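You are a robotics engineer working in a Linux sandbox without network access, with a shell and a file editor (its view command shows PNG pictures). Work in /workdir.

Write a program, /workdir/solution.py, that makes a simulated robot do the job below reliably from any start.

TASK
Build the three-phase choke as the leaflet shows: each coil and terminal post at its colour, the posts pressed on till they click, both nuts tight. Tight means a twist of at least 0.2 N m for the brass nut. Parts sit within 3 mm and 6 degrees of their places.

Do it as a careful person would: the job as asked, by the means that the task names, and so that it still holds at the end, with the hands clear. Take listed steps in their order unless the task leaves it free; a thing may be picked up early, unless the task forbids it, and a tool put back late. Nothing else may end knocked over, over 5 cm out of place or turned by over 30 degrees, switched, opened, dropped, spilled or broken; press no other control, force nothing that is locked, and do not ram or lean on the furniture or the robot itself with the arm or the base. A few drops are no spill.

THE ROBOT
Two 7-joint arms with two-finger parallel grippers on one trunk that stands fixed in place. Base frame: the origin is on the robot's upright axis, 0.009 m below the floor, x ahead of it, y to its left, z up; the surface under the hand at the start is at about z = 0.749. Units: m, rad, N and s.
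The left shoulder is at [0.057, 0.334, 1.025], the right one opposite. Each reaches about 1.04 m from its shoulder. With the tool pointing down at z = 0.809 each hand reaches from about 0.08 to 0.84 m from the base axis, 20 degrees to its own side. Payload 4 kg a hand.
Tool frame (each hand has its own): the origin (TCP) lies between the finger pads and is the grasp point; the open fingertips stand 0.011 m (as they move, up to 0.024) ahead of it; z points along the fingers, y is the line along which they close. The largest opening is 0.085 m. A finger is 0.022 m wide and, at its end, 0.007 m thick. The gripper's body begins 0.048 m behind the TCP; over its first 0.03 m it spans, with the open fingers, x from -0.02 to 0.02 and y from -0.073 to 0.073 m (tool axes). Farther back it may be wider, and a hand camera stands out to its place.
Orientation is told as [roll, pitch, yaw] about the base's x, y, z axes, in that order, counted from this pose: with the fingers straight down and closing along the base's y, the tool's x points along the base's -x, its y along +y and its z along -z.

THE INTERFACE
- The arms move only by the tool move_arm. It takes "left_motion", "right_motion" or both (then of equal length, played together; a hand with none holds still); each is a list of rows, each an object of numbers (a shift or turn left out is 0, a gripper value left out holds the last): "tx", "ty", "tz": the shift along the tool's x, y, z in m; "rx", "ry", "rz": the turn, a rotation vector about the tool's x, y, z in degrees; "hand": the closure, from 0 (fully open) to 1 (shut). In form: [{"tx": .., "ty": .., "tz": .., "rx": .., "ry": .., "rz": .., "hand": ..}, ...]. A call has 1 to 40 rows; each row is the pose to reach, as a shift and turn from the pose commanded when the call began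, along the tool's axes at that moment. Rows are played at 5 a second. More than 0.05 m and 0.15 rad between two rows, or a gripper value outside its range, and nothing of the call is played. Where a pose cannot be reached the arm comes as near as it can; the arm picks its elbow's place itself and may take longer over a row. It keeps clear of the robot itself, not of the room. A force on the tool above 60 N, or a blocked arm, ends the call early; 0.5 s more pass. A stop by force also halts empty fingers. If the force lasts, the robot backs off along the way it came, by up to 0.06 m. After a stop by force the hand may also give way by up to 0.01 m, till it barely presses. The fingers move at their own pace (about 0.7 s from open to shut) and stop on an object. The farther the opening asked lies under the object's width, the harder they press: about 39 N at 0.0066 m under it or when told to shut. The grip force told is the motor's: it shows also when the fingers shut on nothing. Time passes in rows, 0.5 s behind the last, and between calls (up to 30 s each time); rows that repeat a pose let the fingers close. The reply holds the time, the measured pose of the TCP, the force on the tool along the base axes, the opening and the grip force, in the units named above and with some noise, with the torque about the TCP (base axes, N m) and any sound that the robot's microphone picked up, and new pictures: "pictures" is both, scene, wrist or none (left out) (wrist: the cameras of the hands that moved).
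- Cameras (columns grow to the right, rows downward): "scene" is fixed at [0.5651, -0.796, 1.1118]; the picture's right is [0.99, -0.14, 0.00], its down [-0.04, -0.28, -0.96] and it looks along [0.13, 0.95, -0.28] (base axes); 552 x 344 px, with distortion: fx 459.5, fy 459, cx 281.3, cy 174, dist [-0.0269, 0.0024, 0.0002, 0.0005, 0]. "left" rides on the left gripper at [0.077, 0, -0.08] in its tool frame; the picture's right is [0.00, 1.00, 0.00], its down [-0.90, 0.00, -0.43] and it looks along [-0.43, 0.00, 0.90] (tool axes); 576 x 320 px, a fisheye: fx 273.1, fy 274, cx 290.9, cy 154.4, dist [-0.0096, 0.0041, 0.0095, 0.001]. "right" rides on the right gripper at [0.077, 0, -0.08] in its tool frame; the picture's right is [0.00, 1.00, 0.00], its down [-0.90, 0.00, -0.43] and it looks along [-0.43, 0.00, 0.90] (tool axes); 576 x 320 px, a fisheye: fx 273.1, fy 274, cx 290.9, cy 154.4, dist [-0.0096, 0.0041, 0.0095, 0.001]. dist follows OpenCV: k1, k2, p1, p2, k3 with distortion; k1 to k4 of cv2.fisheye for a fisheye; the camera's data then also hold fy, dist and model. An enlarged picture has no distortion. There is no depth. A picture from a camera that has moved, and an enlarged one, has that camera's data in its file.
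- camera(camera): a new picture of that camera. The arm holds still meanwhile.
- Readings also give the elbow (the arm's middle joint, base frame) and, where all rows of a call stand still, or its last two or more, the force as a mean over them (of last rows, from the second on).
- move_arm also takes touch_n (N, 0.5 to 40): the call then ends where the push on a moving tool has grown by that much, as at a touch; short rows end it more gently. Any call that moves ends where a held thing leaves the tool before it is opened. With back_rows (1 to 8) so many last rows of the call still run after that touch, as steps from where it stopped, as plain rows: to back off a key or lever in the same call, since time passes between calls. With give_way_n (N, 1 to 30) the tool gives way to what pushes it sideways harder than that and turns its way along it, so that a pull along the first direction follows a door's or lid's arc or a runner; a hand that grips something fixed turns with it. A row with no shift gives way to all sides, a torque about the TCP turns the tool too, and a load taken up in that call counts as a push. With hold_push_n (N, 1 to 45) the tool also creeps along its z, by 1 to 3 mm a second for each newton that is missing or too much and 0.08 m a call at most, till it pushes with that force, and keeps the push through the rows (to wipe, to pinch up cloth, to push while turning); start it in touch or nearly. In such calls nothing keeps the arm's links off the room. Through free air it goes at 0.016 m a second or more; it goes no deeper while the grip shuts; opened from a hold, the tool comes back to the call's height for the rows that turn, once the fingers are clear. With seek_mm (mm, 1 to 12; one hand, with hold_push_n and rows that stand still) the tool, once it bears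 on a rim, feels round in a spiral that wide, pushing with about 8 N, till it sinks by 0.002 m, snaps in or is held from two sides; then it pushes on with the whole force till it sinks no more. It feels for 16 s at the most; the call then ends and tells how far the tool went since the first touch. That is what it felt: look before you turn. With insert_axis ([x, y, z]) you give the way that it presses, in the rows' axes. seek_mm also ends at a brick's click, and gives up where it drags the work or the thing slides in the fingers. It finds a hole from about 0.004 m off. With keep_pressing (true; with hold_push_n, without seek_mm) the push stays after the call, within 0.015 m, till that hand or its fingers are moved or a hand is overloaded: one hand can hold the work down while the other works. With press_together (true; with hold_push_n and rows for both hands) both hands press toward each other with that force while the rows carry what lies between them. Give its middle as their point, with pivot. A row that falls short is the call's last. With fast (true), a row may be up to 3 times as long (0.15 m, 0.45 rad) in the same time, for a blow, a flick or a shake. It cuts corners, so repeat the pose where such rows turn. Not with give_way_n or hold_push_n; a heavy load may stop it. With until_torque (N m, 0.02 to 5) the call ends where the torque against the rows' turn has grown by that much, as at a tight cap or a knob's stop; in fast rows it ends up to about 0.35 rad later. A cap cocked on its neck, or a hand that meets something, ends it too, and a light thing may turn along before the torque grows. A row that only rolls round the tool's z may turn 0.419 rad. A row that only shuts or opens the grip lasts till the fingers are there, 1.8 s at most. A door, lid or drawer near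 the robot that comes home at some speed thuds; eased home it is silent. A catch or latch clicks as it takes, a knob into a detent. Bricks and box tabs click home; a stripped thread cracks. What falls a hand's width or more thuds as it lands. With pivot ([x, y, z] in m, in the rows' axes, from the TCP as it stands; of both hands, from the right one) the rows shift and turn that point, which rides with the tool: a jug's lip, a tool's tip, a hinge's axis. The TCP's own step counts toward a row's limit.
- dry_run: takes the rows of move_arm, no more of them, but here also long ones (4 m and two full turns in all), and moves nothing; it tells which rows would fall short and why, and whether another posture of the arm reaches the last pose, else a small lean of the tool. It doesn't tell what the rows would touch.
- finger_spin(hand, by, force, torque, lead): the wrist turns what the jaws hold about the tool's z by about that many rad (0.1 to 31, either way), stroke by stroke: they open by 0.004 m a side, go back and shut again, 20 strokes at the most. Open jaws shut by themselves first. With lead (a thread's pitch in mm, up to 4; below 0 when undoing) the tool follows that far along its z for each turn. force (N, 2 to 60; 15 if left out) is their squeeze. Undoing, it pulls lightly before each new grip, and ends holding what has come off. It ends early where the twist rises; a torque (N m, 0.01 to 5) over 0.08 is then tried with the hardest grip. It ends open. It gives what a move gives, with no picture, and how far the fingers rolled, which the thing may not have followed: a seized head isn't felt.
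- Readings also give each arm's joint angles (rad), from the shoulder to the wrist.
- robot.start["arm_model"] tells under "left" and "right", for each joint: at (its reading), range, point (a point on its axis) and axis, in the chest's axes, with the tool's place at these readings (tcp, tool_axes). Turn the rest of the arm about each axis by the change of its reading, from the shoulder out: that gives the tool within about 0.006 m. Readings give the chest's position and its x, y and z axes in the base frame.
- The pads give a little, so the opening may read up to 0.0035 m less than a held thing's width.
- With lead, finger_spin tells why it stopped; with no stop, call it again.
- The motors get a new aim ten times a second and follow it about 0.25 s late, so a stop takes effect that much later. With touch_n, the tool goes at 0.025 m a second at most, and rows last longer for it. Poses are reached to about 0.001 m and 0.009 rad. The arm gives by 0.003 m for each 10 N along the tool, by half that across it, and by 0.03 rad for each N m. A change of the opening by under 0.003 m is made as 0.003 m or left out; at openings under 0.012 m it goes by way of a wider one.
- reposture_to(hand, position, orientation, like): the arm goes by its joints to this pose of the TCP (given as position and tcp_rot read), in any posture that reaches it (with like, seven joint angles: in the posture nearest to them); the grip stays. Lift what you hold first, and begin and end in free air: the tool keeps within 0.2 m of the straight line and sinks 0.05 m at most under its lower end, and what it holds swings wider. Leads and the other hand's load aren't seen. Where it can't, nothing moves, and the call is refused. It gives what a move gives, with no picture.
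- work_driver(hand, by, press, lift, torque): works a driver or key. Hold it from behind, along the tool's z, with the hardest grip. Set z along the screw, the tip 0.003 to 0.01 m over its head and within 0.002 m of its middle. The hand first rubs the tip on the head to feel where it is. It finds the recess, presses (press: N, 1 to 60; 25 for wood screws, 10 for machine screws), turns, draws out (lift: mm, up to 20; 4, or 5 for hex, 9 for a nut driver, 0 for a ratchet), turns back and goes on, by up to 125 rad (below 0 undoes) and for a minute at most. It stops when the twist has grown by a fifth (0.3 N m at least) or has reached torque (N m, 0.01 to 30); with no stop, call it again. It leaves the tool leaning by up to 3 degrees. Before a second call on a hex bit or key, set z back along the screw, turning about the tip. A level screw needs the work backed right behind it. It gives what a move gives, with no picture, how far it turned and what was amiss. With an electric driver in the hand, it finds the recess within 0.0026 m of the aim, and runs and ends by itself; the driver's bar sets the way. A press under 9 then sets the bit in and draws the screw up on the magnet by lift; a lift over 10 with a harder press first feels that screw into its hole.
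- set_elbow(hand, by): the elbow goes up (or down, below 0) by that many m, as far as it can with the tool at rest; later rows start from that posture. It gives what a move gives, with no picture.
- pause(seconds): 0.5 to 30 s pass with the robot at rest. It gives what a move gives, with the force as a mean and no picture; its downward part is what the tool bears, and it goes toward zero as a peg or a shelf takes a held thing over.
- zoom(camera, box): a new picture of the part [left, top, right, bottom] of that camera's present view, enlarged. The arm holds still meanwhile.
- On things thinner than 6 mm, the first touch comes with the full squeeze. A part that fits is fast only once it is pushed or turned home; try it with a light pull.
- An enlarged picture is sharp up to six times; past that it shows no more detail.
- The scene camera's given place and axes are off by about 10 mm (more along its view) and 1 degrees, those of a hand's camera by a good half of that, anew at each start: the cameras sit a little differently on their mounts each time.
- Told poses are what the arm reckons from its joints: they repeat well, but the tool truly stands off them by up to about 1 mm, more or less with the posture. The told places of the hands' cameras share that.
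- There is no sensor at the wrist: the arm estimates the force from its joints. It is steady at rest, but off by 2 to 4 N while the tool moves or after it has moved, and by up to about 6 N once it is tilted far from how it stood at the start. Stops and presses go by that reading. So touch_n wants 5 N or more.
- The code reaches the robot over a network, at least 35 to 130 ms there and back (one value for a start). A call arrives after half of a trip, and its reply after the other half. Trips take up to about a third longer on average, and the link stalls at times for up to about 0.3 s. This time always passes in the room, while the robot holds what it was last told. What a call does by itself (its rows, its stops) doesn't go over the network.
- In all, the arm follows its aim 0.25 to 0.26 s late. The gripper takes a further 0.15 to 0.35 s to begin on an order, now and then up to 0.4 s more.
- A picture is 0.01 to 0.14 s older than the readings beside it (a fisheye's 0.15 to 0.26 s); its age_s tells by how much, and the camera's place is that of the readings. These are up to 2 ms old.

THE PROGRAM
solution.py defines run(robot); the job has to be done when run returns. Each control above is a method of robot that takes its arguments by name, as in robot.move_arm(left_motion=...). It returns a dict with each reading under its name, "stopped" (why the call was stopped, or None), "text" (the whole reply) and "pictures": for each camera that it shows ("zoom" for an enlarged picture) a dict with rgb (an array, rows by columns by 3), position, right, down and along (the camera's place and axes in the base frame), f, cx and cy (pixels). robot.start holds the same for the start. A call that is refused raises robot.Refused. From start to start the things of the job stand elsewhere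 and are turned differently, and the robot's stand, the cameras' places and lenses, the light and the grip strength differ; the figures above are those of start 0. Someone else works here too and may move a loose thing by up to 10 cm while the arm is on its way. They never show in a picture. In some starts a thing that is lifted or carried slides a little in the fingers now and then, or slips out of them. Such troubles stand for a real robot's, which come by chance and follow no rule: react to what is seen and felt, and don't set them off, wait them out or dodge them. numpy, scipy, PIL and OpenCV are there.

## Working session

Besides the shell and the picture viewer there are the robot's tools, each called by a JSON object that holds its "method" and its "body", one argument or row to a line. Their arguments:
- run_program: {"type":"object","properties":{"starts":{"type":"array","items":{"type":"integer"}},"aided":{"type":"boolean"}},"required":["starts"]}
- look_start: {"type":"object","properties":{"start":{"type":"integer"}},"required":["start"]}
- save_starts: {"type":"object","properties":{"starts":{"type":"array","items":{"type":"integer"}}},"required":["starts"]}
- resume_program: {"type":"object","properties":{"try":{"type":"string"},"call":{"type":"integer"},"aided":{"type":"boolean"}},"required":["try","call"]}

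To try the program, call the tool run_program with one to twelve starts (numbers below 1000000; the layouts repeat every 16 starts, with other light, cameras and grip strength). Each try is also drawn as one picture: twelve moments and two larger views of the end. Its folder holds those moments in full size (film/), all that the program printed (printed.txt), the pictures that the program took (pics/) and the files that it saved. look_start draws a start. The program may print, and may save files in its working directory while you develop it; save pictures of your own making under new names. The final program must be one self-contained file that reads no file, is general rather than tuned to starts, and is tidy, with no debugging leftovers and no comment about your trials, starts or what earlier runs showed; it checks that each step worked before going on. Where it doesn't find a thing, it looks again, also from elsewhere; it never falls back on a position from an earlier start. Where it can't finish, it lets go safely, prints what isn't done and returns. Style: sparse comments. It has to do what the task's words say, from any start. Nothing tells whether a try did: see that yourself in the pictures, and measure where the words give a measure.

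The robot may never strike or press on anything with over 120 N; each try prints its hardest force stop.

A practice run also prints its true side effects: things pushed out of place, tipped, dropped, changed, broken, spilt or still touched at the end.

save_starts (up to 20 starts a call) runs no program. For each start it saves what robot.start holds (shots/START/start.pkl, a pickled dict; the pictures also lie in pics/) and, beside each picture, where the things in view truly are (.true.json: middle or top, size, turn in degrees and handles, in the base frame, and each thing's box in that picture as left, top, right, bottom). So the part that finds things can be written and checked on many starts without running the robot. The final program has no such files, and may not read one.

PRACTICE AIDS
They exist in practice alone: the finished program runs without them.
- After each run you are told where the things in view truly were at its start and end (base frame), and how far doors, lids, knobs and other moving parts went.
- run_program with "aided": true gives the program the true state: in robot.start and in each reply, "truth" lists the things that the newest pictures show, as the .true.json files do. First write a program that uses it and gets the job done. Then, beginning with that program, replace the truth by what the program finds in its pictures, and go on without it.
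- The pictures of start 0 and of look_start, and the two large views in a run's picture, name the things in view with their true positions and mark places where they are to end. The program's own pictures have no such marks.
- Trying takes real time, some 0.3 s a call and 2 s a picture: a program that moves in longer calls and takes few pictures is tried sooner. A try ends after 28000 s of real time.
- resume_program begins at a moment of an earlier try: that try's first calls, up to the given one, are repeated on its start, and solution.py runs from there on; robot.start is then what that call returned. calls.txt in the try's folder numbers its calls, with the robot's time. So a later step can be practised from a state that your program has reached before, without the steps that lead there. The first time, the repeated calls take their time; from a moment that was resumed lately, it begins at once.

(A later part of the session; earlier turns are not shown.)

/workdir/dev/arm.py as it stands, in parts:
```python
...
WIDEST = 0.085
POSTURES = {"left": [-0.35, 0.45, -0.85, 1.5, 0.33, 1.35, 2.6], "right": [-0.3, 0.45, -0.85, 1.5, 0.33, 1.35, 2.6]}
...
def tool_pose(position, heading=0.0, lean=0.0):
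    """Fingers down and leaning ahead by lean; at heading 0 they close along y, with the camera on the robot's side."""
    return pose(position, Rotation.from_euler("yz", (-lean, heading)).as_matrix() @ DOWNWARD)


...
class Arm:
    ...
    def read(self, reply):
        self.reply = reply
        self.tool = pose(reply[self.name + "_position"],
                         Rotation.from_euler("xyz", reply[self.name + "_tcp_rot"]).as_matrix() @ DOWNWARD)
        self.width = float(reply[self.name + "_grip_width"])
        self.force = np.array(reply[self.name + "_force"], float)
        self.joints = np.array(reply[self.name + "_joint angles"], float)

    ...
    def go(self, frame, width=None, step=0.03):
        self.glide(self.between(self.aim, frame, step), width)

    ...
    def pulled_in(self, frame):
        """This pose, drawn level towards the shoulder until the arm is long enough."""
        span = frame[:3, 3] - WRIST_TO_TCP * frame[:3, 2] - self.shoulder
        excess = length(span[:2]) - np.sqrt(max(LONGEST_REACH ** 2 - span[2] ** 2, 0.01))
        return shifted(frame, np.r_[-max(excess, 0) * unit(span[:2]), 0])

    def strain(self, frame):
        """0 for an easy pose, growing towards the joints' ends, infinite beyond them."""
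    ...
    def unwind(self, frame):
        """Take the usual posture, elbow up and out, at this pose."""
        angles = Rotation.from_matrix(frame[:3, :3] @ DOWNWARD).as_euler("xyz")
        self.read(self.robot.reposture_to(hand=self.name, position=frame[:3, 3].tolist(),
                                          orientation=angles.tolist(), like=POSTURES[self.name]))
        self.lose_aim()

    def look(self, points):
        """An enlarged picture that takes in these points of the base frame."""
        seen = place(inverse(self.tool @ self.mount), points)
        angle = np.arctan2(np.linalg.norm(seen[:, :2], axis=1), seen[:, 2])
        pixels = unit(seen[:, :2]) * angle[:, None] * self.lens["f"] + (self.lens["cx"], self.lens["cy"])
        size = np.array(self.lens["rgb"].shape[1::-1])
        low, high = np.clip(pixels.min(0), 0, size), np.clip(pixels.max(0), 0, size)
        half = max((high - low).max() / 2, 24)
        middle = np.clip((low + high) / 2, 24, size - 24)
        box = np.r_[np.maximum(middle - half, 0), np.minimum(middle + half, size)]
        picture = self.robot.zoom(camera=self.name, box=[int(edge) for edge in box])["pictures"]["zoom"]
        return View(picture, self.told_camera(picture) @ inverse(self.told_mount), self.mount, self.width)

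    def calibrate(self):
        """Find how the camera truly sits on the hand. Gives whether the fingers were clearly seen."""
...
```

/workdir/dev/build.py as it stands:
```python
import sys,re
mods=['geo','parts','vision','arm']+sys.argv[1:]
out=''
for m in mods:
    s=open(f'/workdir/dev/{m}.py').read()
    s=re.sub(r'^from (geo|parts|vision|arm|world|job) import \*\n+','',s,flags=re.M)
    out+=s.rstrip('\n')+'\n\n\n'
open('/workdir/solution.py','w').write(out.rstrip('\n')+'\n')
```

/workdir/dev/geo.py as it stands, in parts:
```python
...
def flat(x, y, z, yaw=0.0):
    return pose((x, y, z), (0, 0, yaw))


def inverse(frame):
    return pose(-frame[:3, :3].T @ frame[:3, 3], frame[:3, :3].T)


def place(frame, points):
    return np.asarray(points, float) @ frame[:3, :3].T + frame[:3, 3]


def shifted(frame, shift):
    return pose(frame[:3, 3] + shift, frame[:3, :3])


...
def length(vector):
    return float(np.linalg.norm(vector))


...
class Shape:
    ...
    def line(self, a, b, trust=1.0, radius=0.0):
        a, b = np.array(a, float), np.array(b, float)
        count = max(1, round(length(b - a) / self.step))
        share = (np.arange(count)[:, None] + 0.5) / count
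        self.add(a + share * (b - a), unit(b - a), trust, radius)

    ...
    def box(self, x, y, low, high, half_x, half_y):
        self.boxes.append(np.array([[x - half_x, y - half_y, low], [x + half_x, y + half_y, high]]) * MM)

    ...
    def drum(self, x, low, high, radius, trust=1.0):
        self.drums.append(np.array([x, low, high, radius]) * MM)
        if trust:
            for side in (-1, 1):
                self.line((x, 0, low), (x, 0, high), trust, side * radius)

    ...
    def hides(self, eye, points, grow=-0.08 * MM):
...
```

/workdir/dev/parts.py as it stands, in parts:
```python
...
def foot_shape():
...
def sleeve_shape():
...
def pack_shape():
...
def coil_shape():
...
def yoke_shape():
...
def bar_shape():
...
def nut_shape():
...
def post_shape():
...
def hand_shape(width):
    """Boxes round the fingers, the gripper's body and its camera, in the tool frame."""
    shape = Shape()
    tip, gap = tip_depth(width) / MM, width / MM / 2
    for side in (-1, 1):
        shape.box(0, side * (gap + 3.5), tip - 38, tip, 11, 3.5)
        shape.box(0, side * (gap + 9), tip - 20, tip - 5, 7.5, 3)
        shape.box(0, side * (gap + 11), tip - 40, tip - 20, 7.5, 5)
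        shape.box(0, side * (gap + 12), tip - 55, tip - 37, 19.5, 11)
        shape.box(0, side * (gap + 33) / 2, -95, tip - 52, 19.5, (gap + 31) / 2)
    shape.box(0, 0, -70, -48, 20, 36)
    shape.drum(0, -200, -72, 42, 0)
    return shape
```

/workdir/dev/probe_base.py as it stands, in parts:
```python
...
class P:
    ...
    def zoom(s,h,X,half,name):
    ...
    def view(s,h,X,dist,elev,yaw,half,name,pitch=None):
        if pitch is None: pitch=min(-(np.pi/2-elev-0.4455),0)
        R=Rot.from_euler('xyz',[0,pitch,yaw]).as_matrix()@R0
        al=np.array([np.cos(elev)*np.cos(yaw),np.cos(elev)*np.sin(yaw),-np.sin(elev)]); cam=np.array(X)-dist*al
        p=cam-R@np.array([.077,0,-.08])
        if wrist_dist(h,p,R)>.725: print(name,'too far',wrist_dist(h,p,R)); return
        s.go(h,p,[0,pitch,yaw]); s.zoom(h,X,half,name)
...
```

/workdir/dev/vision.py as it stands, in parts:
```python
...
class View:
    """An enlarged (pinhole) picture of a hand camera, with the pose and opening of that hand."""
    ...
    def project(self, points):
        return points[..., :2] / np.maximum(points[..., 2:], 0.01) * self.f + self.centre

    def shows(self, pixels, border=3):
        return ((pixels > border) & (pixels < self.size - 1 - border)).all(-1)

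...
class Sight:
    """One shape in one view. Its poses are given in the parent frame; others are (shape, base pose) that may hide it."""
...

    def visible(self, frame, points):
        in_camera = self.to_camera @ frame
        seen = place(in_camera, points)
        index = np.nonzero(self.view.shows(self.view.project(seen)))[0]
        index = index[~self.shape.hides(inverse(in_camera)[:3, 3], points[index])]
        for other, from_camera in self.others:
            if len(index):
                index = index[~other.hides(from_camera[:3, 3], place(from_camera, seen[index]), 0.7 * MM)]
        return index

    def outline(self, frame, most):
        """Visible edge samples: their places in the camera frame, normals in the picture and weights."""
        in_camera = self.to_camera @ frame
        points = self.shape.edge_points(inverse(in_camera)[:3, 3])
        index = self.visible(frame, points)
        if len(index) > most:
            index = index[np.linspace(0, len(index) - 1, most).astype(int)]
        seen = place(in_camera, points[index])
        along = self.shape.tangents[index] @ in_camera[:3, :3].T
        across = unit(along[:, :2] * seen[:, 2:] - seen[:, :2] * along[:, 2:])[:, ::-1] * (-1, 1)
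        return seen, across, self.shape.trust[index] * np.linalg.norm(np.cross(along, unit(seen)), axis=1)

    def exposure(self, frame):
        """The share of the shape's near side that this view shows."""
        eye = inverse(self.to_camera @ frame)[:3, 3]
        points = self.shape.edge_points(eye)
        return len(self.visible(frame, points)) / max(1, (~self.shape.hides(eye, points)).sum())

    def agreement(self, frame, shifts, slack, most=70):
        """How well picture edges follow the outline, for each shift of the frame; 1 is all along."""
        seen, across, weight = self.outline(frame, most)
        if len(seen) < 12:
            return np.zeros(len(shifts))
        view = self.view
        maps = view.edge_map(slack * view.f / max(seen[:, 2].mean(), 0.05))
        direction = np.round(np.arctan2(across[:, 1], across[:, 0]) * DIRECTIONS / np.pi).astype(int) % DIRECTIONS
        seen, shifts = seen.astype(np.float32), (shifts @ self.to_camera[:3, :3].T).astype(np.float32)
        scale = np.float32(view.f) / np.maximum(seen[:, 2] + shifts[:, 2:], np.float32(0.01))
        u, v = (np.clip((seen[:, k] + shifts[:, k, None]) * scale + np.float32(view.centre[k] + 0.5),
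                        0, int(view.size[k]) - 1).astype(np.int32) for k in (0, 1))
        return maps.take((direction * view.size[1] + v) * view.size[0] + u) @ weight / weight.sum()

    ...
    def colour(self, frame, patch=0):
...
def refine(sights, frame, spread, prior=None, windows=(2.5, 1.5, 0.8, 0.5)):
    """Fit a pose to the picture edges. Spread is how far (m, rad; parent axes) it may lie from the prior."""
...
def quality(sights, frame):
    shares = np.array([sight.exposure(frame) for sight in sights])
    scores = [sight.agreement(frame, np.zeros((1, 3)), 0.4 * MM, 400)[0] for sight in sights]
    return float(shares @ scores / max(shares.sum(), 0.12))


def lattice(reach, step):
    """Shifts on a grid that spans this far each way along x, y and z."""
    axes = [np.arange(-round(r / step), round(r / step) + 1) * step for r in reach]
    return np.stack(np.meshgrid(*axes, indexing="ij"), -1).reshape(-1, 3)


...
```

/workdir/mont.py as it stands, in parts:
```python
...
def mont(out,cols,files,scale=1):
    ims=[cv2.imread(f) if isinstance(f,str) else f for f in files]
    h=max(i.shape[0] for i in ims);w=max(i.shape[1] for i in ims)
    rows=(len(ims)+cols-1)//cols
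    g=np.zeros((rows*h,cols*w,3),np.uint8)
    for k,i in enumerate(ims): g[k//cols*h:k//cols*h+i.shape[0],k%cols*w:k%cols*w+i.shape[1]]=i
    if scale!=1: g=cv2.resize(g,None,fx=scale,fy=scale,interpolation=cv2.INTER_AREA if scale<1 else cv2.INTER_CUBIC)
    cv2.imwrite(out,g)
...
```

```bash
cd /workdir && for s in 0 1 3 4 6 13; do echo "== $s"; cat runs/007_start$s/log.txt; done; ls runs/007_start0 runs/007_start0/pics | head -100
```

```text
== 0
left True [ 3.08 -0.67 -3.04] [ 6.6  1.  -5.3] 5.2 [-0.871  0.278 -1.073  1.852  0.264  1.168  2.751]
left True [ 3.09 -0.66 -3.03] [ 6.6  1.  -5.3] 5.3 [-0.607  0.435 -0.913  2.133  0.487  0.792  2.429]
[-0.108  0.564 -0.935  1.272  0.449  1.517  2.37 ] 0.0
[-0.22   0.674 -0.977  1.154  0.545  1.566  2.798] 0.33606269992295523
[-0.024  0.675 -0.565  1.035  0.346  1.513  1.389] 0.0
right True [-0.93  1.48 -8.68] [-3.8  5.9  4.3] 4.9 [-0.518  0.173 -0.6    1.859  0.11   1.14   2.923]
right True [-0.97  1.83 -8.66] [-0.9  6.1  4.3] 5.3 [-0.368  0.342 -0.567  2.136  0.264  0.731  2.67 ]
[ 0.026  0.485 -0.641  1.276  0.281  1.47   2.499] 0.0
[-0.103  0.593 -0.684  1.152  0.36   1.511  2.927] 0.3383172712097515
[ 0.089  0.637 -0.304  1.038  0.18   1.491  1.492] 0.0
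== 1
left True [-1.7  -4.   -0.34] [  2.6 -15.6  -2.1] 5.1 [-0.738  0.222 -0.878  1.855  0.187  1.148  2.834]
left True [-1.66 -3.89 -0.46] [  3.9 -16.   -2. ] 4.8 [-0.513  0.394 -0.775  2.133  0.4    0.764  2.529]
[-0.063  0.534 -0.824  1.267  0.379  1.503  2.426] 0.0
[-0.175  0.642 -0.866  1.148  0.473  1.545  2.848] 0.3375954131679748
[ 0.016  0.658 -0.466  1.038  0.279  1.501  1.429] 0.0
right True [7.8  1.61 5.26] [-4.  -1.1 -8.5] 5.3 [-0.661  0.202 -0.78   1.852  0.159  1.152  2.871]
right True [7.65 1.97 5.31] [-0.7 -0.1 -9. ] 5.0 [-0.461  0.372 -0.703  2.135  0.354  0.754  2.573]
[-0.04   0.513 -0.764  1.274  0.344  1.485  2.452] 0.0
[-0.154  0.625 -0.805  1.147  0.435  1.534  2.875] 0.3375945006589891
[ 0.037  0.653 -0.412  1.035  0.243  1.497  1.452] 0.0
== 3
left True [-2.33 -2.05 -4.43] [-0.3 -0.5  1. ] 4.9 [-0.436  0.164 -0.503  1.862  0.087  1.136  2.941]
left True [-2.3  -2.18 -4.19] [-2.  -0.6  1.2] 5.7 [-0.297  0.326 -0.483  2.143  0.229  0.721  2.698]
[ 0.068  0.473 -0.569  1.274  0.251  1.468  2.531] 0.0
[-0.07   0.581 -0.613  1.148  0.318  1.508  2.958] 0.339793279296261
[ 0.117  0.628 -0.243  1.044  0.143  1.482  1.515] 0.0
right True [0.62 2.98 2.08] [ 3.5  3.  -9.9] 4.9 [-0.738  0.223 -0.88   1.85   0.187  1.154  2.833]
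right True [0.69 3.19 2.29] [ 5.1  2.4 -9.9] 5.6 [-0.517  0.391 -0.777  2.131  0.394  0.764  2.527]
[-0.063  0.531 -0.824  1.272  0.382  1.497  2.423] 0.0
[-0.168  0.648 -0.864  1.14   0.476  1.555  2.85 ] 0.3388392788831833
[ 0.016  0.658 -0.466  1.038  0.279  1.501  1.426] 0.0
== 4
left True [ -1.79  -4.39 -10.71] [-6.3  2.2 -8. ] 5.1 [-0.833  0.264 -1.021  1.848  0.244  1.166  2.77 ]
left True [ -1.63  -4.36 -11.1 ] [-5.5  1.3 -7.3] 5.0 [-0.579  0.426 -0.874  2.129  0.464  0.787  2.45 ]
[-0.096  0.56  -0.906  1.262  0.429  1.522  2.386] 0.0
[-0.206  0.667 -0.948  1.152  0.529  1.562  2.812] 0.33790119961572707
[-0.016  0.674 -0.541  1.03   0.326  1.517  1.403] 0.0
right True [-3.54 -0.74 -2.32] [ 2.7  0.5 -2.5] 5.3 [-0.513  0.173 -0.597  1.861  0.11   1.14   2.916]
right True [-3.52 -0.91 -2.55] [ 1.6  0.4 -2.5] 5.3 [-0.354  0.344 -0.559  2.14   0.276  0.728  2.655]
[ 0.031  0.485 -0.639  1.274  0.286  1.473  2.503] 0.0
[-0.101  0.592 -0.682  1.154  0.361  1.51   2.929] 0.3385992444735333
[ 0.091  0.639 -0.304  1.038  0.183  1.491  1.494] 0.0
== 6
left True [-7.95  0.42 -1.92] [17.8 -7.2  5.1] 4.9 [-0.726  0.218 -0.857  1.854  0.176  1.15   2.847]
left True [-7.93  0.12 -1.67] [14.5 -7.4  4.9] 5.6 [-0.524  0.394 -0.784  2.131  0.396  0.764  2.525]
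[-0.07   0.534 -0.831  1.265  0.38   1.501  2.426] 0.0
[-0.18   0.644 -0.873  1.148  0.476  1.545  2.848] 0.33878415592167066
[ 0.016  0.661 -0.471  1.033  0.284  1.508  1.429] 0.0
right True [ 1.12 -9.17 -8.32] [-1.7  2.9 -6.4] 5.4 [-0.14   0.138 -0.154  1.871  0.021  1.136  3.019]
right True [ 1.25 -8.86 -8.35] [ 0.6  2.3 -5.4] 5.7 [-0.059  0.291 -0.183  2.147  0.079  0.709  2.866]
[ 0.26   0.426 -0.237  1.285  0.099  1.443  2.651] 0.0
[ 0.061  0.534 -0.347  1.159  0.175  1.478  3.063] 0.3365355918591053
[ 0.227  0.611 -0.012  1.052  0.005  1.475  1.606] 0.0
== 13
left True [-2.02 -4.1  -1.74] [ 1.5 -1.8 -4.5] 5.6 [-1.011  0.464 -1.41   1.843  0.482  1.26   2.503]
left True [-1.95 -4.33 -1.6 ] [-0.7 -2.3 -4.2] 5.2 [-0.747  0.567 -1.169  2.131  0.691  0.892  2.211]
[-0.188  0.641 -1.148  1.269  0.574  1.571  2.272] 0.0
[-0.274  0.756 -1.183  1.145  0.686  1.632  2.71 ] 0.3389646957096062
[-0.106  0.728 -0.778  1.025  0.483  1.557  1.307] 0.0
right True [-5.45 -1.91  7.03] [ 2.5 12.2 -2.1] 5.6 [-0.654  0.202 -0.77   1.854  0.155  1.148  2.871]
right True [-5.55 -1.74  7.13] [ 3.7 12.9 -2.7] 5.2 [-0.457  0.372 -0.695  2.133  0.347  0.752  2.578]
[-0.033  0.51  -0.757  1.276  0.344  1.484  2.452] 0.0
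[-0.154  0.621 -0.801  1.152  0.429  1.529  2.88 ] 0.33716561288282243
[ 0.042  0.648 -0.407  1.042  0.243  1.492  1.449] 0.0
runs/007_start0:
calls.txt
film
film.png
hand.pkl
log.txt
pics
printed.txt
solution.py
views.pkl

runs/007_start0/pics:
000_left.json
000_left.png
000_right.json
000_right.png
000_scene.json
000_scene.png
006_zoom.json
006_zoom.png
007_zoom.json
007_zoom.png
009_zoom.json
009_zoom.png
013_zoom.json
013_zoom.png
014_zoom.json
014_zoom.png
016_zoom.json
016_zoom.png
019_zoom.json
019_zoom.png
020_zoom.json
020_zoom.png
021_zoom.json
021_zoom.png
022_zoom.json
022_zoom.png
024_zoom.json
024_zoom.png
025_zoom.json
025_zoom.png
026_zoom.json
026_zoom.png
027_zoom.json
027_zoom.png
030_zoom.json
030_zoom.png
031_zoom.json
031_zoom.png
032_zoom.json
032_zoom.png
033_zoom.json
033_zoom.png
038_zoom.json
038_zoom.png
039_zoom.json
039_zoom.png
041_zoom.json
041_zoom.png
045_zoom.json
045_zoom.png
046_zoom.json
046_zoom.png
048_zoom.json
048_zoom.png
051_zoom.json
051_zoom.png
052_zoom.json
052_zoom.png
053_zoom.json
053_zoom.png
054_zoom.json
054_zoom.png
056_zoom.json
056_zoom.png
057_zoom.json
057_zoom.png
058_zoom.json
058_zoom.png
059_zoom.json
059_zoom.png
062_zoom.json
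062_zoom.png
063_zoom.json
063_zoom.png
064_zoom.json
064_zoom.png
065_zoom.json
065_zoom.png
073_zoom.json
073_zoom.png
076_zoom.json
076_zoom.png
```

```bash
cd /workdir && python3 mont.py 2 1 runs/007_start0/pics/073_zoom.png runs/007_start0/pics/076_zoom.png && cat mont.py && cat shots/0/pics/*scene.true.json | head -c 3500; ls shots/0 shots/0/pics
```

```text
import sys,cv2,numpy as np
def mont(out,cols,files,scale=1):
    ims=[cv2.imread(f) if isinstance(f,str) else f for f in files]
    h=max(i.shape[0] for i in ims);w=max(i.shape[1] for i in ims)
    rows=(len(ims)+cols-1)//cols
    g=np.zeros((rows*h,cols*w,3),np.uint8)
    for k,i in enumerate(ims): g[k//cols*h:k//cols*h+i.shape[0],k%cols*w:k%cols*w+i.shape[1]]=i
    if scale!=1: g=cv2.resize(g,None,fx=scale,fy=scale,interpolation=cv2.INTER_AREA if scale<1 else cv2.INTER_CUBIC)
    cv2.imwrite(out,g)
if __name__=='__main__':
    mont('/workdir/pics/m.png',int(sys.argv[1]),sys.argv[3:],float(sys.argv[2]))
{"time_s": 0.0, "things": [{"name": "choke foot", "centre": [0.75, 0.01, 0.812], "size": [0.196, 0.084, 0.126], "yaw": -74.0, "tilt": 0, "foot_top_z": [0.749, 0.875], "box": [275, 162, 359, 254]}, {"name": "lamination pack", "centre": [0.743, 0.278, 0.795], "size": [0.12, 0.01, 0.08], "yaw": -85.0, "tilt": 0, "foot_top_z": [0.755, 0.835], "box": [280, 152, 296, 192]}, {"name": "lamination pack", "centre": [0.787, 0.282, 0.795], "size": [0.12, 0.01, 0.08], "yaw": -85.0, "tilt": 0, "foot_top_z": [0.755, 0.835], "box": [297, 151, 315, 191]}, {"name": "lamination pack", "centre": [0.831, 0.286, 0.795], "size": [0.12, 0.01, 0.08], "yaw": -85.0, "tilt": 0, "foot_top_z": [0.755, 0.835], "box": [313, 151, 332, 189]}, {"name": "red coil", "centre": [0.701, -0.273, 0.777], "size": [0.046, 0.056, 0.056], "yaw": -78.0, "tilt":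 0, "foot_top_z": [0.749, 0.805], "box": [297, 277, 349, 339]}, {"name": "yellow coil", "centre": [0.742, -0.142, 0.777], "size": [0.046, 0.056, 0.056], "yaw": -57.0, "tilt": 0, "foot_top_z": [0.749, 0.805], "box": [308, 234, 351, 281]}, {"name": "blue coil", "centre": [0.777, -0.262, 0.777], "size": [0.046, 0.056, 0.056], "yaw": -89.0, "tilt": 0, "foot_top_z": [0.749, 0.805], "box": [351, 269, 402, 326]}, {"name": "yoke pack", "centre": [0.925, -0.126, 0.759], "size": [0.12, 0.03, 0.02], "yaw": -78.0, "tilt": 0, "foot_top_z": [0.749, 0.769], "box": [403, 236, 465, 279]}, {"name": "clamp bar", "centre": [0.64, -0.011, 0.76], "size": [0.196, 0.038, 0.021], "yaw": -95.0, "tilt": 0, "foot_top_z": [0.749, 0.77], "box": [247, 218, 270, 266]}, {"name": "insulating sleeve", "centre": [0.845, 0.038, 0.804], "size": [0.015, 0.015, 0.098], "yaw": -51.0, "tilt": 0, "foot_top_z": [0.755, 0.853], "box": [353, 177, 362, 217]}, {"name": "insulating sleeve", "centre": [0.878, -0.002, 0.804], "size": [0.015, 0.015, 0.098], "yaw": -51.0, "tilt": 0, "foot_top_z": [0.755, 0.853], "box": [376, 182, 387, 224]}, {"name": "red terminal post", "centre": [0.652, 0.132, 0.764], "size": [0.02, 0.02, 0.03], "yaw": -82.0, "tilt": 0, "foot_top_z": [0.749, 0.779], "box": [252, 202, 261, 217]}, {"name": "yellow terminal post", "centre": [0.588, 0.154, 0.764], "size": [0.02, 0.02, 0.03], "yaw": -83.0, "tilt": 0, "foot_top_z": [0.749, 0.779], "box": [222, 201, 231, 216]}, {"name": "blue terminal post", "centre": [0.638, 0.17, 0.764], "size": [0.02, 0.02, 0.03], "yaw": -96.0, "tilt": 0, "foot_top_z": [0.749, 0.779], "box": [245, 197, 254, 212]}, {"name": "brass nut", "centre": [0.692, 0.165, 0.757], "size": [0.026, 0.026, 0.016], "yaw": -80.0, "tilt": 0, "foot_top_z": [0.749, 0.765], "box": [267, 201, 280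, 211]}, {"name": "brass nut", "centre": [0.687, 0.223, 0.757], "size": [0.026, 0.026, 0.016], "yaw": -47.0, "tilt": 0, "foot_top_z": [0.749, 0.765], "box": [263, 192, 274, 202]}]}shots/0:
pics
start.pkl

shots/0/pics:
000_left.json
000_left.png
000_left.true.json
000_right.json
000_right.png
000_right.true.json
000_scene.json
000_scene.png
000_scene.true.json
```

View /workdir/pics/m.png

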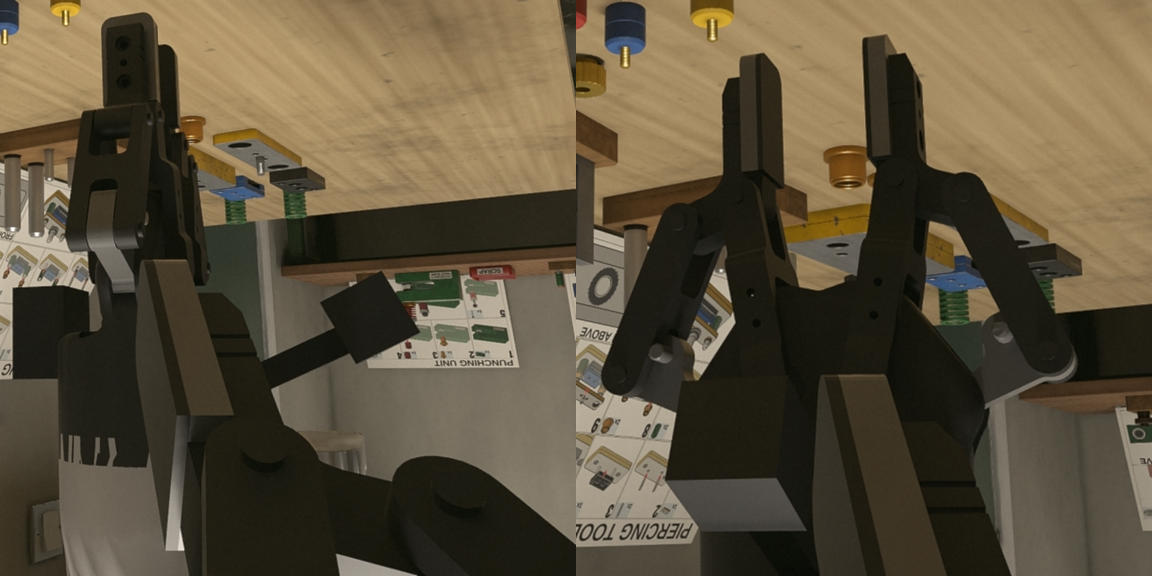

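```bash
cd /workdir && cat > dev/off.py <<'E'
import sys,json,pickle,glob
sys.path[:0]=['/workdir/dev','/workdir']
from arm import *
from mont import mont
def picture(fn):
    d=json.load(open(fn[:-4]+'.json')); d['rgb']=cv2.imread(fn)[...,::-1].copy(); return d
def draw_boxes(img,view,shape,frame,col=(0,255,0)):
    T=inverse(view.camera)@frame
    for lo,hi in shape.boxes:
        c=np.array([[(lo,hi)[i][0],(lo,hi)[j][1],(lo,hi)[k][2]] for i in(0,1) for j in(0,1) for k in(0,1)])
        p=view.project(place(T,c))
        for a in range(8):
            for b in(1,2,4):
                if not a&b: cv2.line(img,tuple(map(int,p[a])),tuple(map(int,p[a|b])),col,1)
    for x,lo,hi,r in shape.drums:
        a=np.linspace(0,6.283,40)
        for z in(lo,hi):
            cv2.polylines(img,[view.project(place(T,np.c_[x+r*np.cos(a),r*np.sin(a),0*a+z])).astype(np.int32)],True,col,1)
def draw_outline(img,sight,frame,col=(0,255,0)):
    seen,ac,w=sight.outline(frame,2000)
    for p in sight.view.project(seen): img[int(round(p[1])),int(round(p[0]))]=col
def bgr(view): return np.clip(view.image[...,::-1],0,255).astype(np.uint8).copy()
E
cat > /tmp/h.py <<'E'
import sys; sys.path.insert(0,'/workdir/dev')
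from off import *
Lt,Rt,Rm=pickle.load(open('runs/007_start0/hand.pkl','rb'))
print(open('runs/007_start0/pics/073_zoom.json').read())
ims=[]
for n,L in(('073',tool_pose((.5,0,.88),0)),('076',Lt)):
    p=picture(f'runs/007_start0/pics/{n}_zoom.png'); v=View(p,Rt,Rm,.03)
    im=np.clip((p['rgb'][...,::-1]/255.)**.6*255,0,255).astype(np.uint8).copy()
    s=hand_shape(.03); s.box(84,0,-110,-76,17,13)
    draw_boxes(im,v,s,L); ims.append(im)
mont('pics/m.png',2,ims,1.5)
E
python3 /tmp/h.py
```

```text
{"position": [0.4201, -0.323, 0.9909], "right": [-0.9315, 0.3637, 0.0], "down": [0.0822, 0.2105, 0.9741], "along": [0.3543, 0.9074, -0.226], "f": 842.9, "cx": 45.4, "cy": 169.9, "age_s": 0.257}
```

View /workdir/pics/m.png

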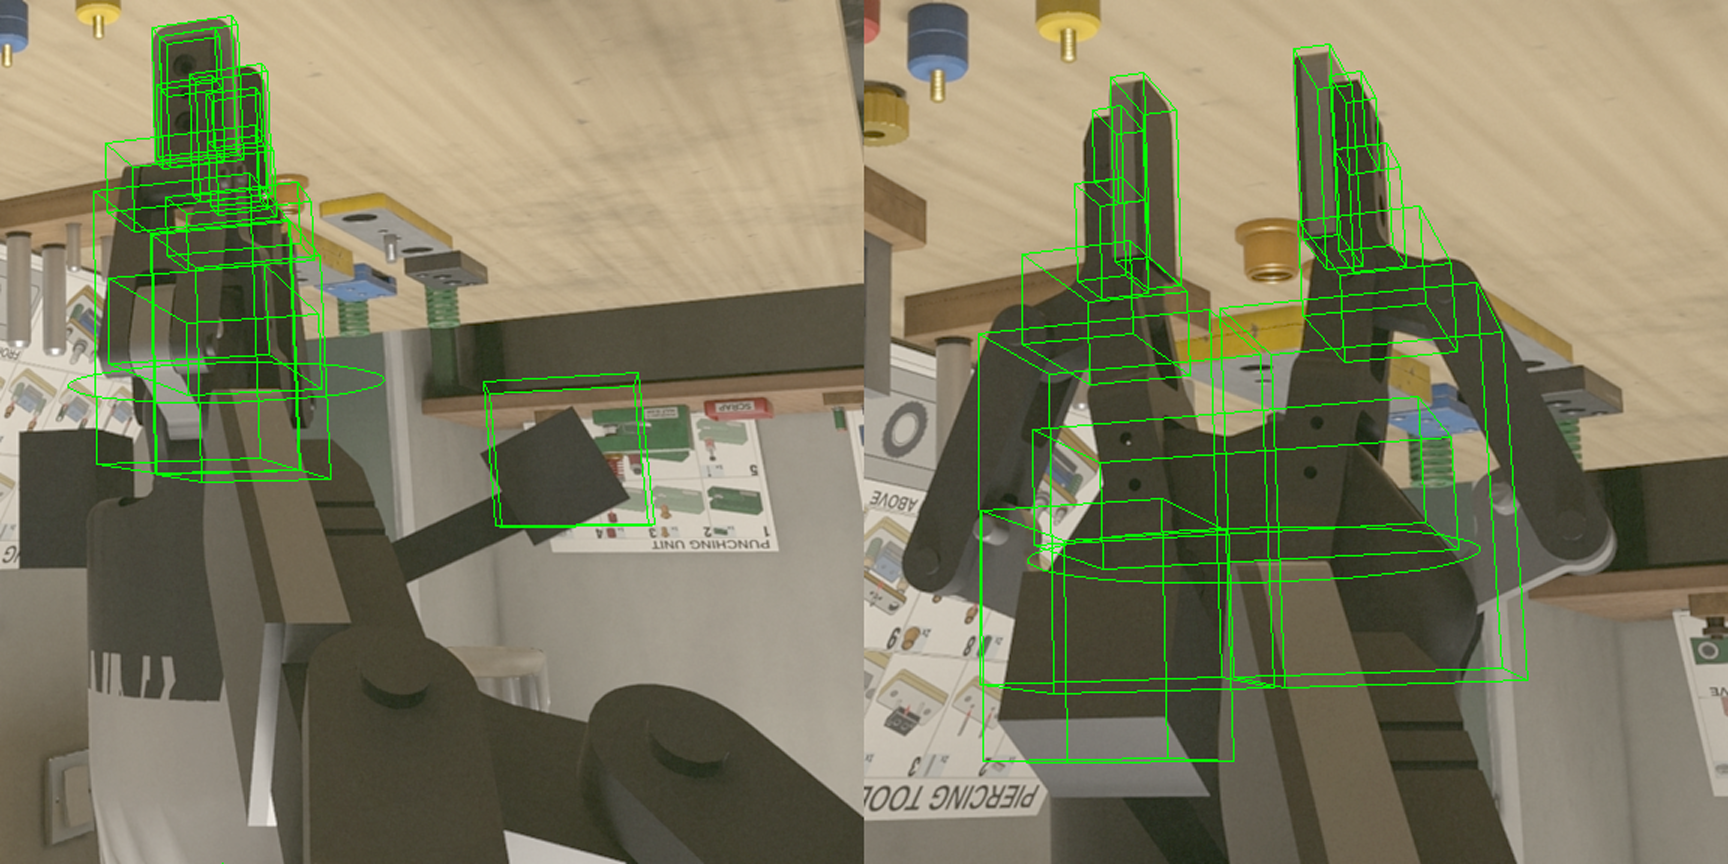

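View /workdir/runs/007_start0/film.png

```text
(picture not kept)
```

```bash
cd /workdir && python3 - <<'E'
import re
s=open('dev/parts.py').read()
s=s.replace("""        shape.box(0, side * (gap + 33) / 2, -95, tip - 52, 19.5, (gap + 31) / 2)
    shape.box(0, 0, -70, -48, 20, 36)
    shape.drum(0, -200, -72, 42, 0)
""","""        shape.box(0, side * (gap + 16), -50, tip - 49, 19.5, 17)
    shape.box(0, 0, -90, -48, 20, 58 + 0.36 * gap)
    shape.box(83, 0, -118, -82, 19, 14)
    shape.box(8, 0, -118, -88, 60, 12)
    shape.drum(0, -135, -72, 39, 0)
    shape.drum(0, -300, -135, 55, 0)
""")
open('dev/parts.py','w').write(s)
E
cd runs/007_start4/pics && f=($(ls *zoom.png)); cd /workdir; P=runs/007_start4/pics; python3 mont.py 4 0.7 $P/${f[6]} $P/${f[7]} $P/${f[8]} $P/${f[9]} $P/${f[24]} $P/${f[25]} $P/${f[26]} $P/${f[27]} $P/${f[14]} $P/${f[15]} $P/${f[16]} $P/${f[17]}
```

```text
(no output)
```

View /workdir/pics/m.png

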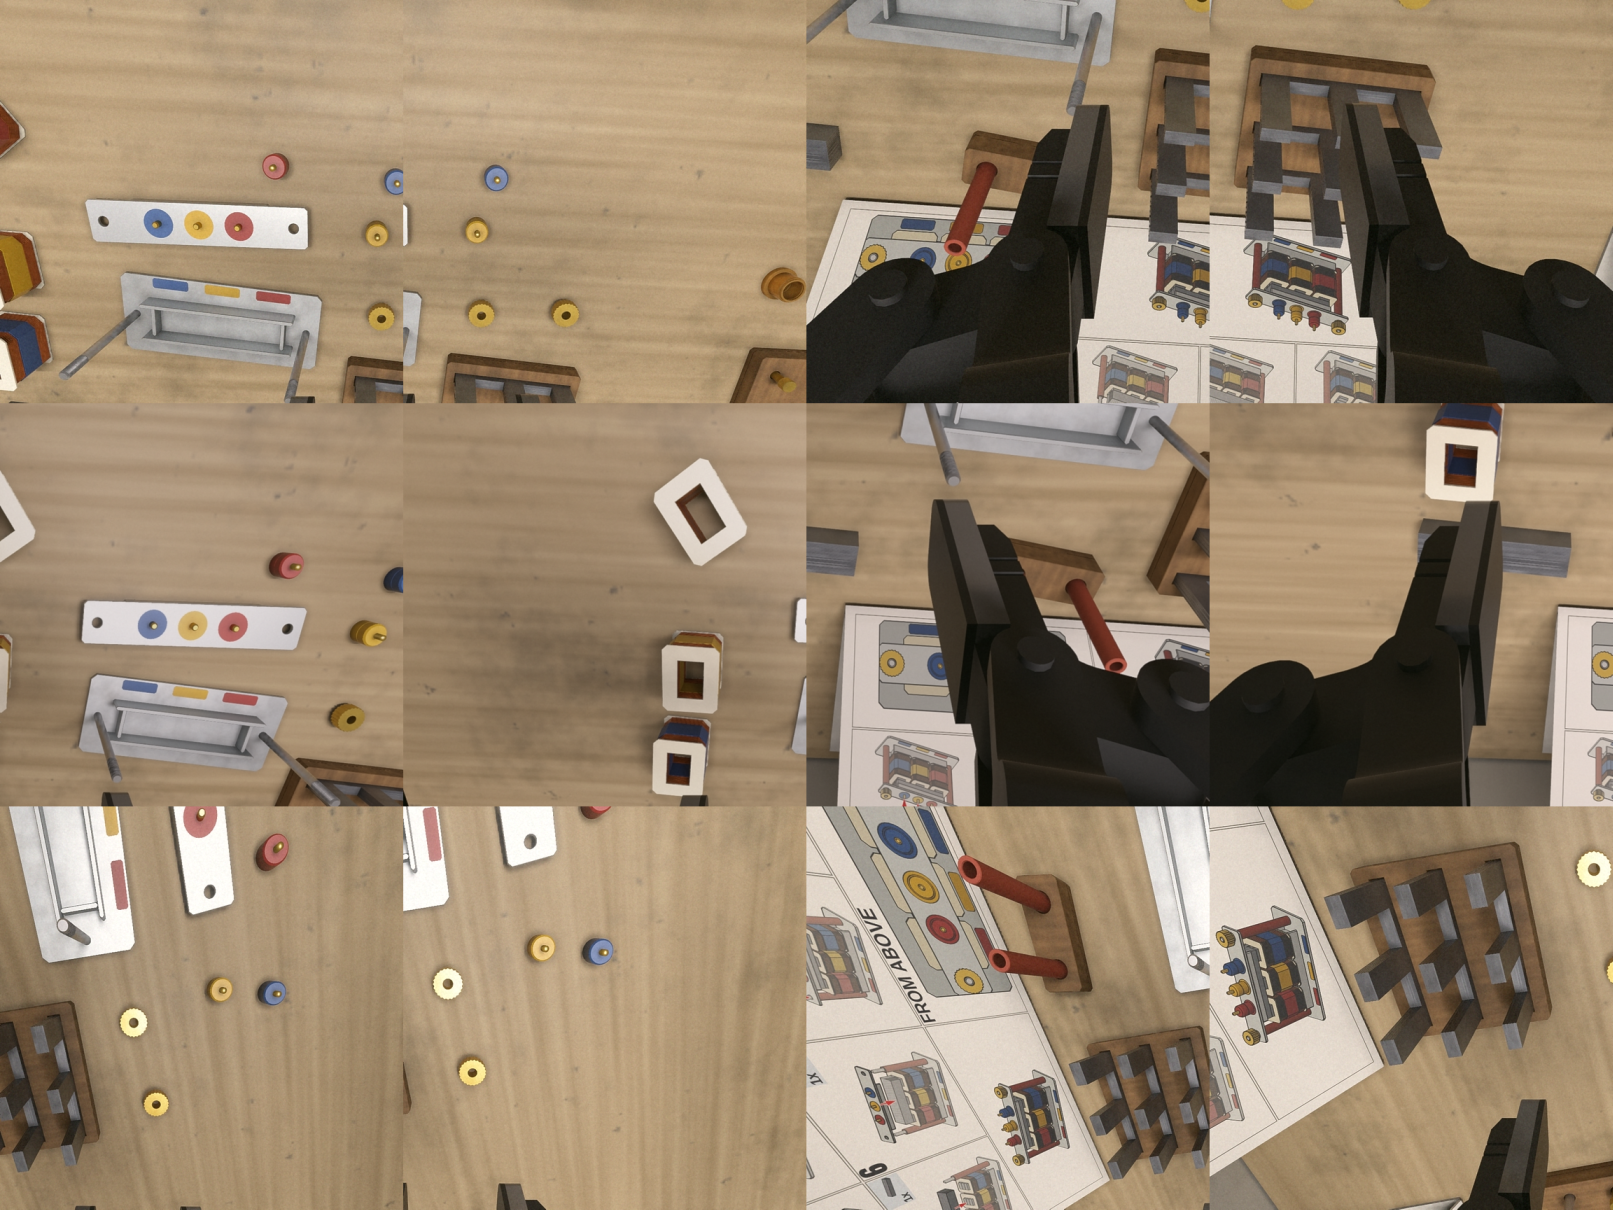

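```bash
cd /workdir && cat >> dev/vision.py <<'E'


def scan(view, shape, rests, middle, reach, slack, others=()):
    """Leads (score, pose) for a shape that lies in one of these rests within reach of a point of the table."""
    sight, leads = Sight(view, shape, None, others), []
    tile = min(0.1, 2 * max(reach))
    shifts = lattice((tile / 2, tile / 2, 0), 1.4 * slack)
    for centre in lattice((reach[0] - tile / 2, reach[1] - tile / 2, 0), tile) + middle:
        if not view.shows(view.project(place(sight.to_camera, centre)), -40):
            continue
        for rest in rests:
            frame = shifted(rest, centre)
            scores = sight.agreement(frame, shifts, slack, 60, clip=False)
            for _ in range(3):
                best = scores.argmax()
                if scores[best] < 0.35:
                    break
                leads.append((scores[best], shifted(frame, shifts[best])))
                scores[np.linalg.norm(shifts - shifts[best], axis=1) < 0.012] = 0
    return leads


def distinct(leads, gap, most):
    """The best of the leads (score, pose, ...) that lie at least gap apart."""
    kept = []
    for lead in sorted(leads, key=lambda lead: -lead[0]):
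        if len(kept) < most and all(length(lead[1][:3, 3] - other[1][:3, 3]) > gap for other in kept):
            kept.append(lead)
    return kept


def tint(sights, frame, patch=0):
    """The hue and the saturation of a patch, or None where no view shows it."""
    colours = [colour for sight in sights if (colour := sight.colour(frame, patch)) is not None]
    if not colours:
        return None
    chroma = [complex(r - (g + b) / 2, 0.866 * (g - b)) / max(r, g, b, 20) for r, g, b in colours]
    return float(np.angle(np.mean(chroma))), float(abs(np.mean(chroma)))
E
python3 - <<'E'
s=open('/workdir/dev/vision.py').read()
s=s.replace('''    def visible(self, frame, points):
        in_camera = self.to_camera @ frame
''','''    def visible(self, frame, points, clip=True):
        in_camera = self.to_camera @ frame
        if not clip:
            return np.nonzero(~self.shape.hides(inverse(in_camera)[:3, 3], points))[0]
''')
s=s.replace("def outline(self, frame, most):","def outline(self, frame, most, clip=True):").replace("""        index = self.visible(frame, points)
        if len(index) > most:""","""        index = self.visible(frame, points, clip)
        if len(index) > most:""")
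s=s.replace("def agreement(self, frame, shifts, slack, most=70):","def agreement(self, frame, shifts, slack, most=70, clip=True):").replace("self.outline(frame, most)\n","self.outline(frame, most, clip)\n")
open('/workdir/dev/vision.py','w').write(s)
E
cat >> dev/off.py <<'E'
def survey_views(start,ks=(2,)):
    d=f'/workdir/runs/007_start{start}'
    info=pickle.load(open(d+'/views.pkl','rb')); files=sorted(glob.glob(d+'/pics/*zoom.png'))
    files=files[6:18]+files[24:36]
    return [View(picture(f),*v) for (k,v),f in zip(info.items(),files) if k[1] in ks]
def truth(start):
    out={}
    for f in glob.glob(f'/workdir/shots/{start}/pics/*true.json'):
        for t in json.load(open(f))['things']: out[(t['name'],tuple(t['centre']))]=t
    return list(out.values())
KEY={'foot':'foot','bar':'clamp','pack':'lamination','yoke':'yoke','coil':'coil','sleeve':'sleeve','nut':'nut','post':'post'}
E
cat > /tmp/s1.py <<'E'
import sys,time; sys.path.insert(0,'/workdir/dev')
from off import *
K={'foot':(foot_shape(),np.pi,.004,.098,1),'bar':(bar_shape(),np.pi,.004,.098,1),'pack':(pack_shape(),np.pi,.003,.06,3),'yoke':(yoke_shape(),np.pi,.004,.06,1),
'coil':(coil_shape(),np.pi,.003,.035,3),'sleeve':(sleeve_shape(),0,.0015,0,2),'nut':(nut_shape(),0,.0015,0,2),'post':(post_shape(),0,.0015,0,3)}
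for st in map(int,sys.argv[1:]):
    views=survey_views(st); T=truth(st); z=.74
    print('start',st)
    for kind,(shape,per,slack,rad,n) in K.items():
        t=time.time(); leads=[]
        c=max(1,int(per*rad/slack/2))
        rests=[flat(0,0,.006 if kind in('pack','sleeve') else 0,a*per/c) for a in range(c)]
        for v in views:
            leads+=[(s,f,v) for s,f in scan(v,shape,rests,np.array([.65,0,z]),(.35,.45),slack)]
        t1=time.time()-t; fits=[]
        for s,f,v in distinct(leads,.008,2*n+6):
            zs=.02 if kind=='foot' else .001
            sp=(.02,.02,zs,.003,.003,.2 if per else 1e-4)
            for g in ([f,f@flat(0,0,0,np.pi)] if kind=='foot' else [f]):
                g=refine([Sight(v,shape)],g,sp,None,(slack*1500,slack*1000,2.5,1.5))
                S=[x for x in(Sight(w,shape) for w in views) if x.exposure(g)>.3]
                if not S: continue
                g=refine(S,g,sp,None,(2.5,1.5,1))
                fits.append((quality(S,g),g,s,len(S),tint(S,g)))
        fits=distinct(fits,.012,n+1)
        if kind=='foot': z=fits[0][1][2,3]
        o=''
        for q,g,s,ns,col in fits:
            e=min(((np.array(x['centre'][:2]+[x['foot_top_z'][0]])-g[:3,3]) for x in T if KEY[kind] in x['name']),key=length)
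            o+=f" | {q:.2f}/{s:.2f} n{ns} "+(f"{np.round(e*1e3).astype(int)}" if length(e)<.006 else f"XX{np.round(g[:2,3],2)}")+(f" h{col[0]:.1f} s{col[1]:.2f}" if col else '')
        print(f' {kind} {t1:.1f}+{time.time()-t-t1:.1f}s',o)
E
OMP_NUM_THREADS=1 python3 /tmp/s1.py 0 1 3 > /tmp/a.txt & OMP_NUM_THREADS=1 python3 /tmp/s1.py 4 5 6 > /tmp/b.txt; wait; cat /tmp/a.txt /tmp/b.txt
```

```text
start 0
start 4Traceback (most recent call last):
  File "/tmp/s1.py", line 25, in <module>
    if kind=='foot': z=fits[0][1][2,3]
                       ~~~~^^^
IndexError: list index out of range
Traceback (most recent call last):
  File "/tmp/s1.py", line 25, in <module>
    if kind=='foot': z=fits[0][1][2,3]
                       ~~~~^^^
IndexError: list index out of range
```

```bash
cd /workdir && python3 - <<'E'
s=open('dev/arm.py').read()
s=s.replace('''    def look(self, points):''','''    def vantage(self, point, distance, aside=0.0):
        """The most upright pose from which the camera sees a point from this distance, clear of the fingers."""
        way = point - self.shoulder
        heading = np.arctan2(way[1], way[0]) * 0.5 + self.side * aside
        for lean in np.arange(0, 1.0, 0.05):
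            frame = tool_pose((0, 0, 0), heading, lean)
            frame[:3, 3] = point - place(frame @ self.mount, (0, -0.17 * distance, distance))
            if self.strain(frame) < 0.6:
                break
        return self.pulled_in(frame)

    def look(self, points):''')
open('dev/arm.py','w').write(s)
E
cat > dev/p_survey.py <<'E'
def run(robot):
    import pickle,time
    log=open('log.txt','w'); out={}
    arms=[Arm(robot,n) for n in('left','right')]
    for a in arms:
        park=tool_pose((.36,a.side*.36,1.03),a.side*.1)
        if length(a.joints-POSTURES[a.name])>1.5: a.unwind(park)
        a.go(park)
    for a in arms:
        a.calibrate()
        for x,y in((.5,.24),(.78,.24),(.75,0),(.5,0)):
            c=np.array([x,a.side*y,.75])
            a.go(a.vantage(c,.43),WIDEST); print(a.joints,a.strain(a.aim),np.round(a.aim[:3,3],2),a.heading(a.aim),file=log)
            v=a.look(c+np.array([[.19,0,.0],[-.19,0,0],[0,.19,0],[0,-.19,0]]))
            out[a.name,x,y]=(v.tool,a.mount,v.width)
        a.go(tool_pose((.36,a.side*.36,1.03),a.side*.1))
    pickle.dump(out,open('views.pkl','wb'))
    log.close()
E
cd dev && python3 build.py p_survey
```

```text
(no output)
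```

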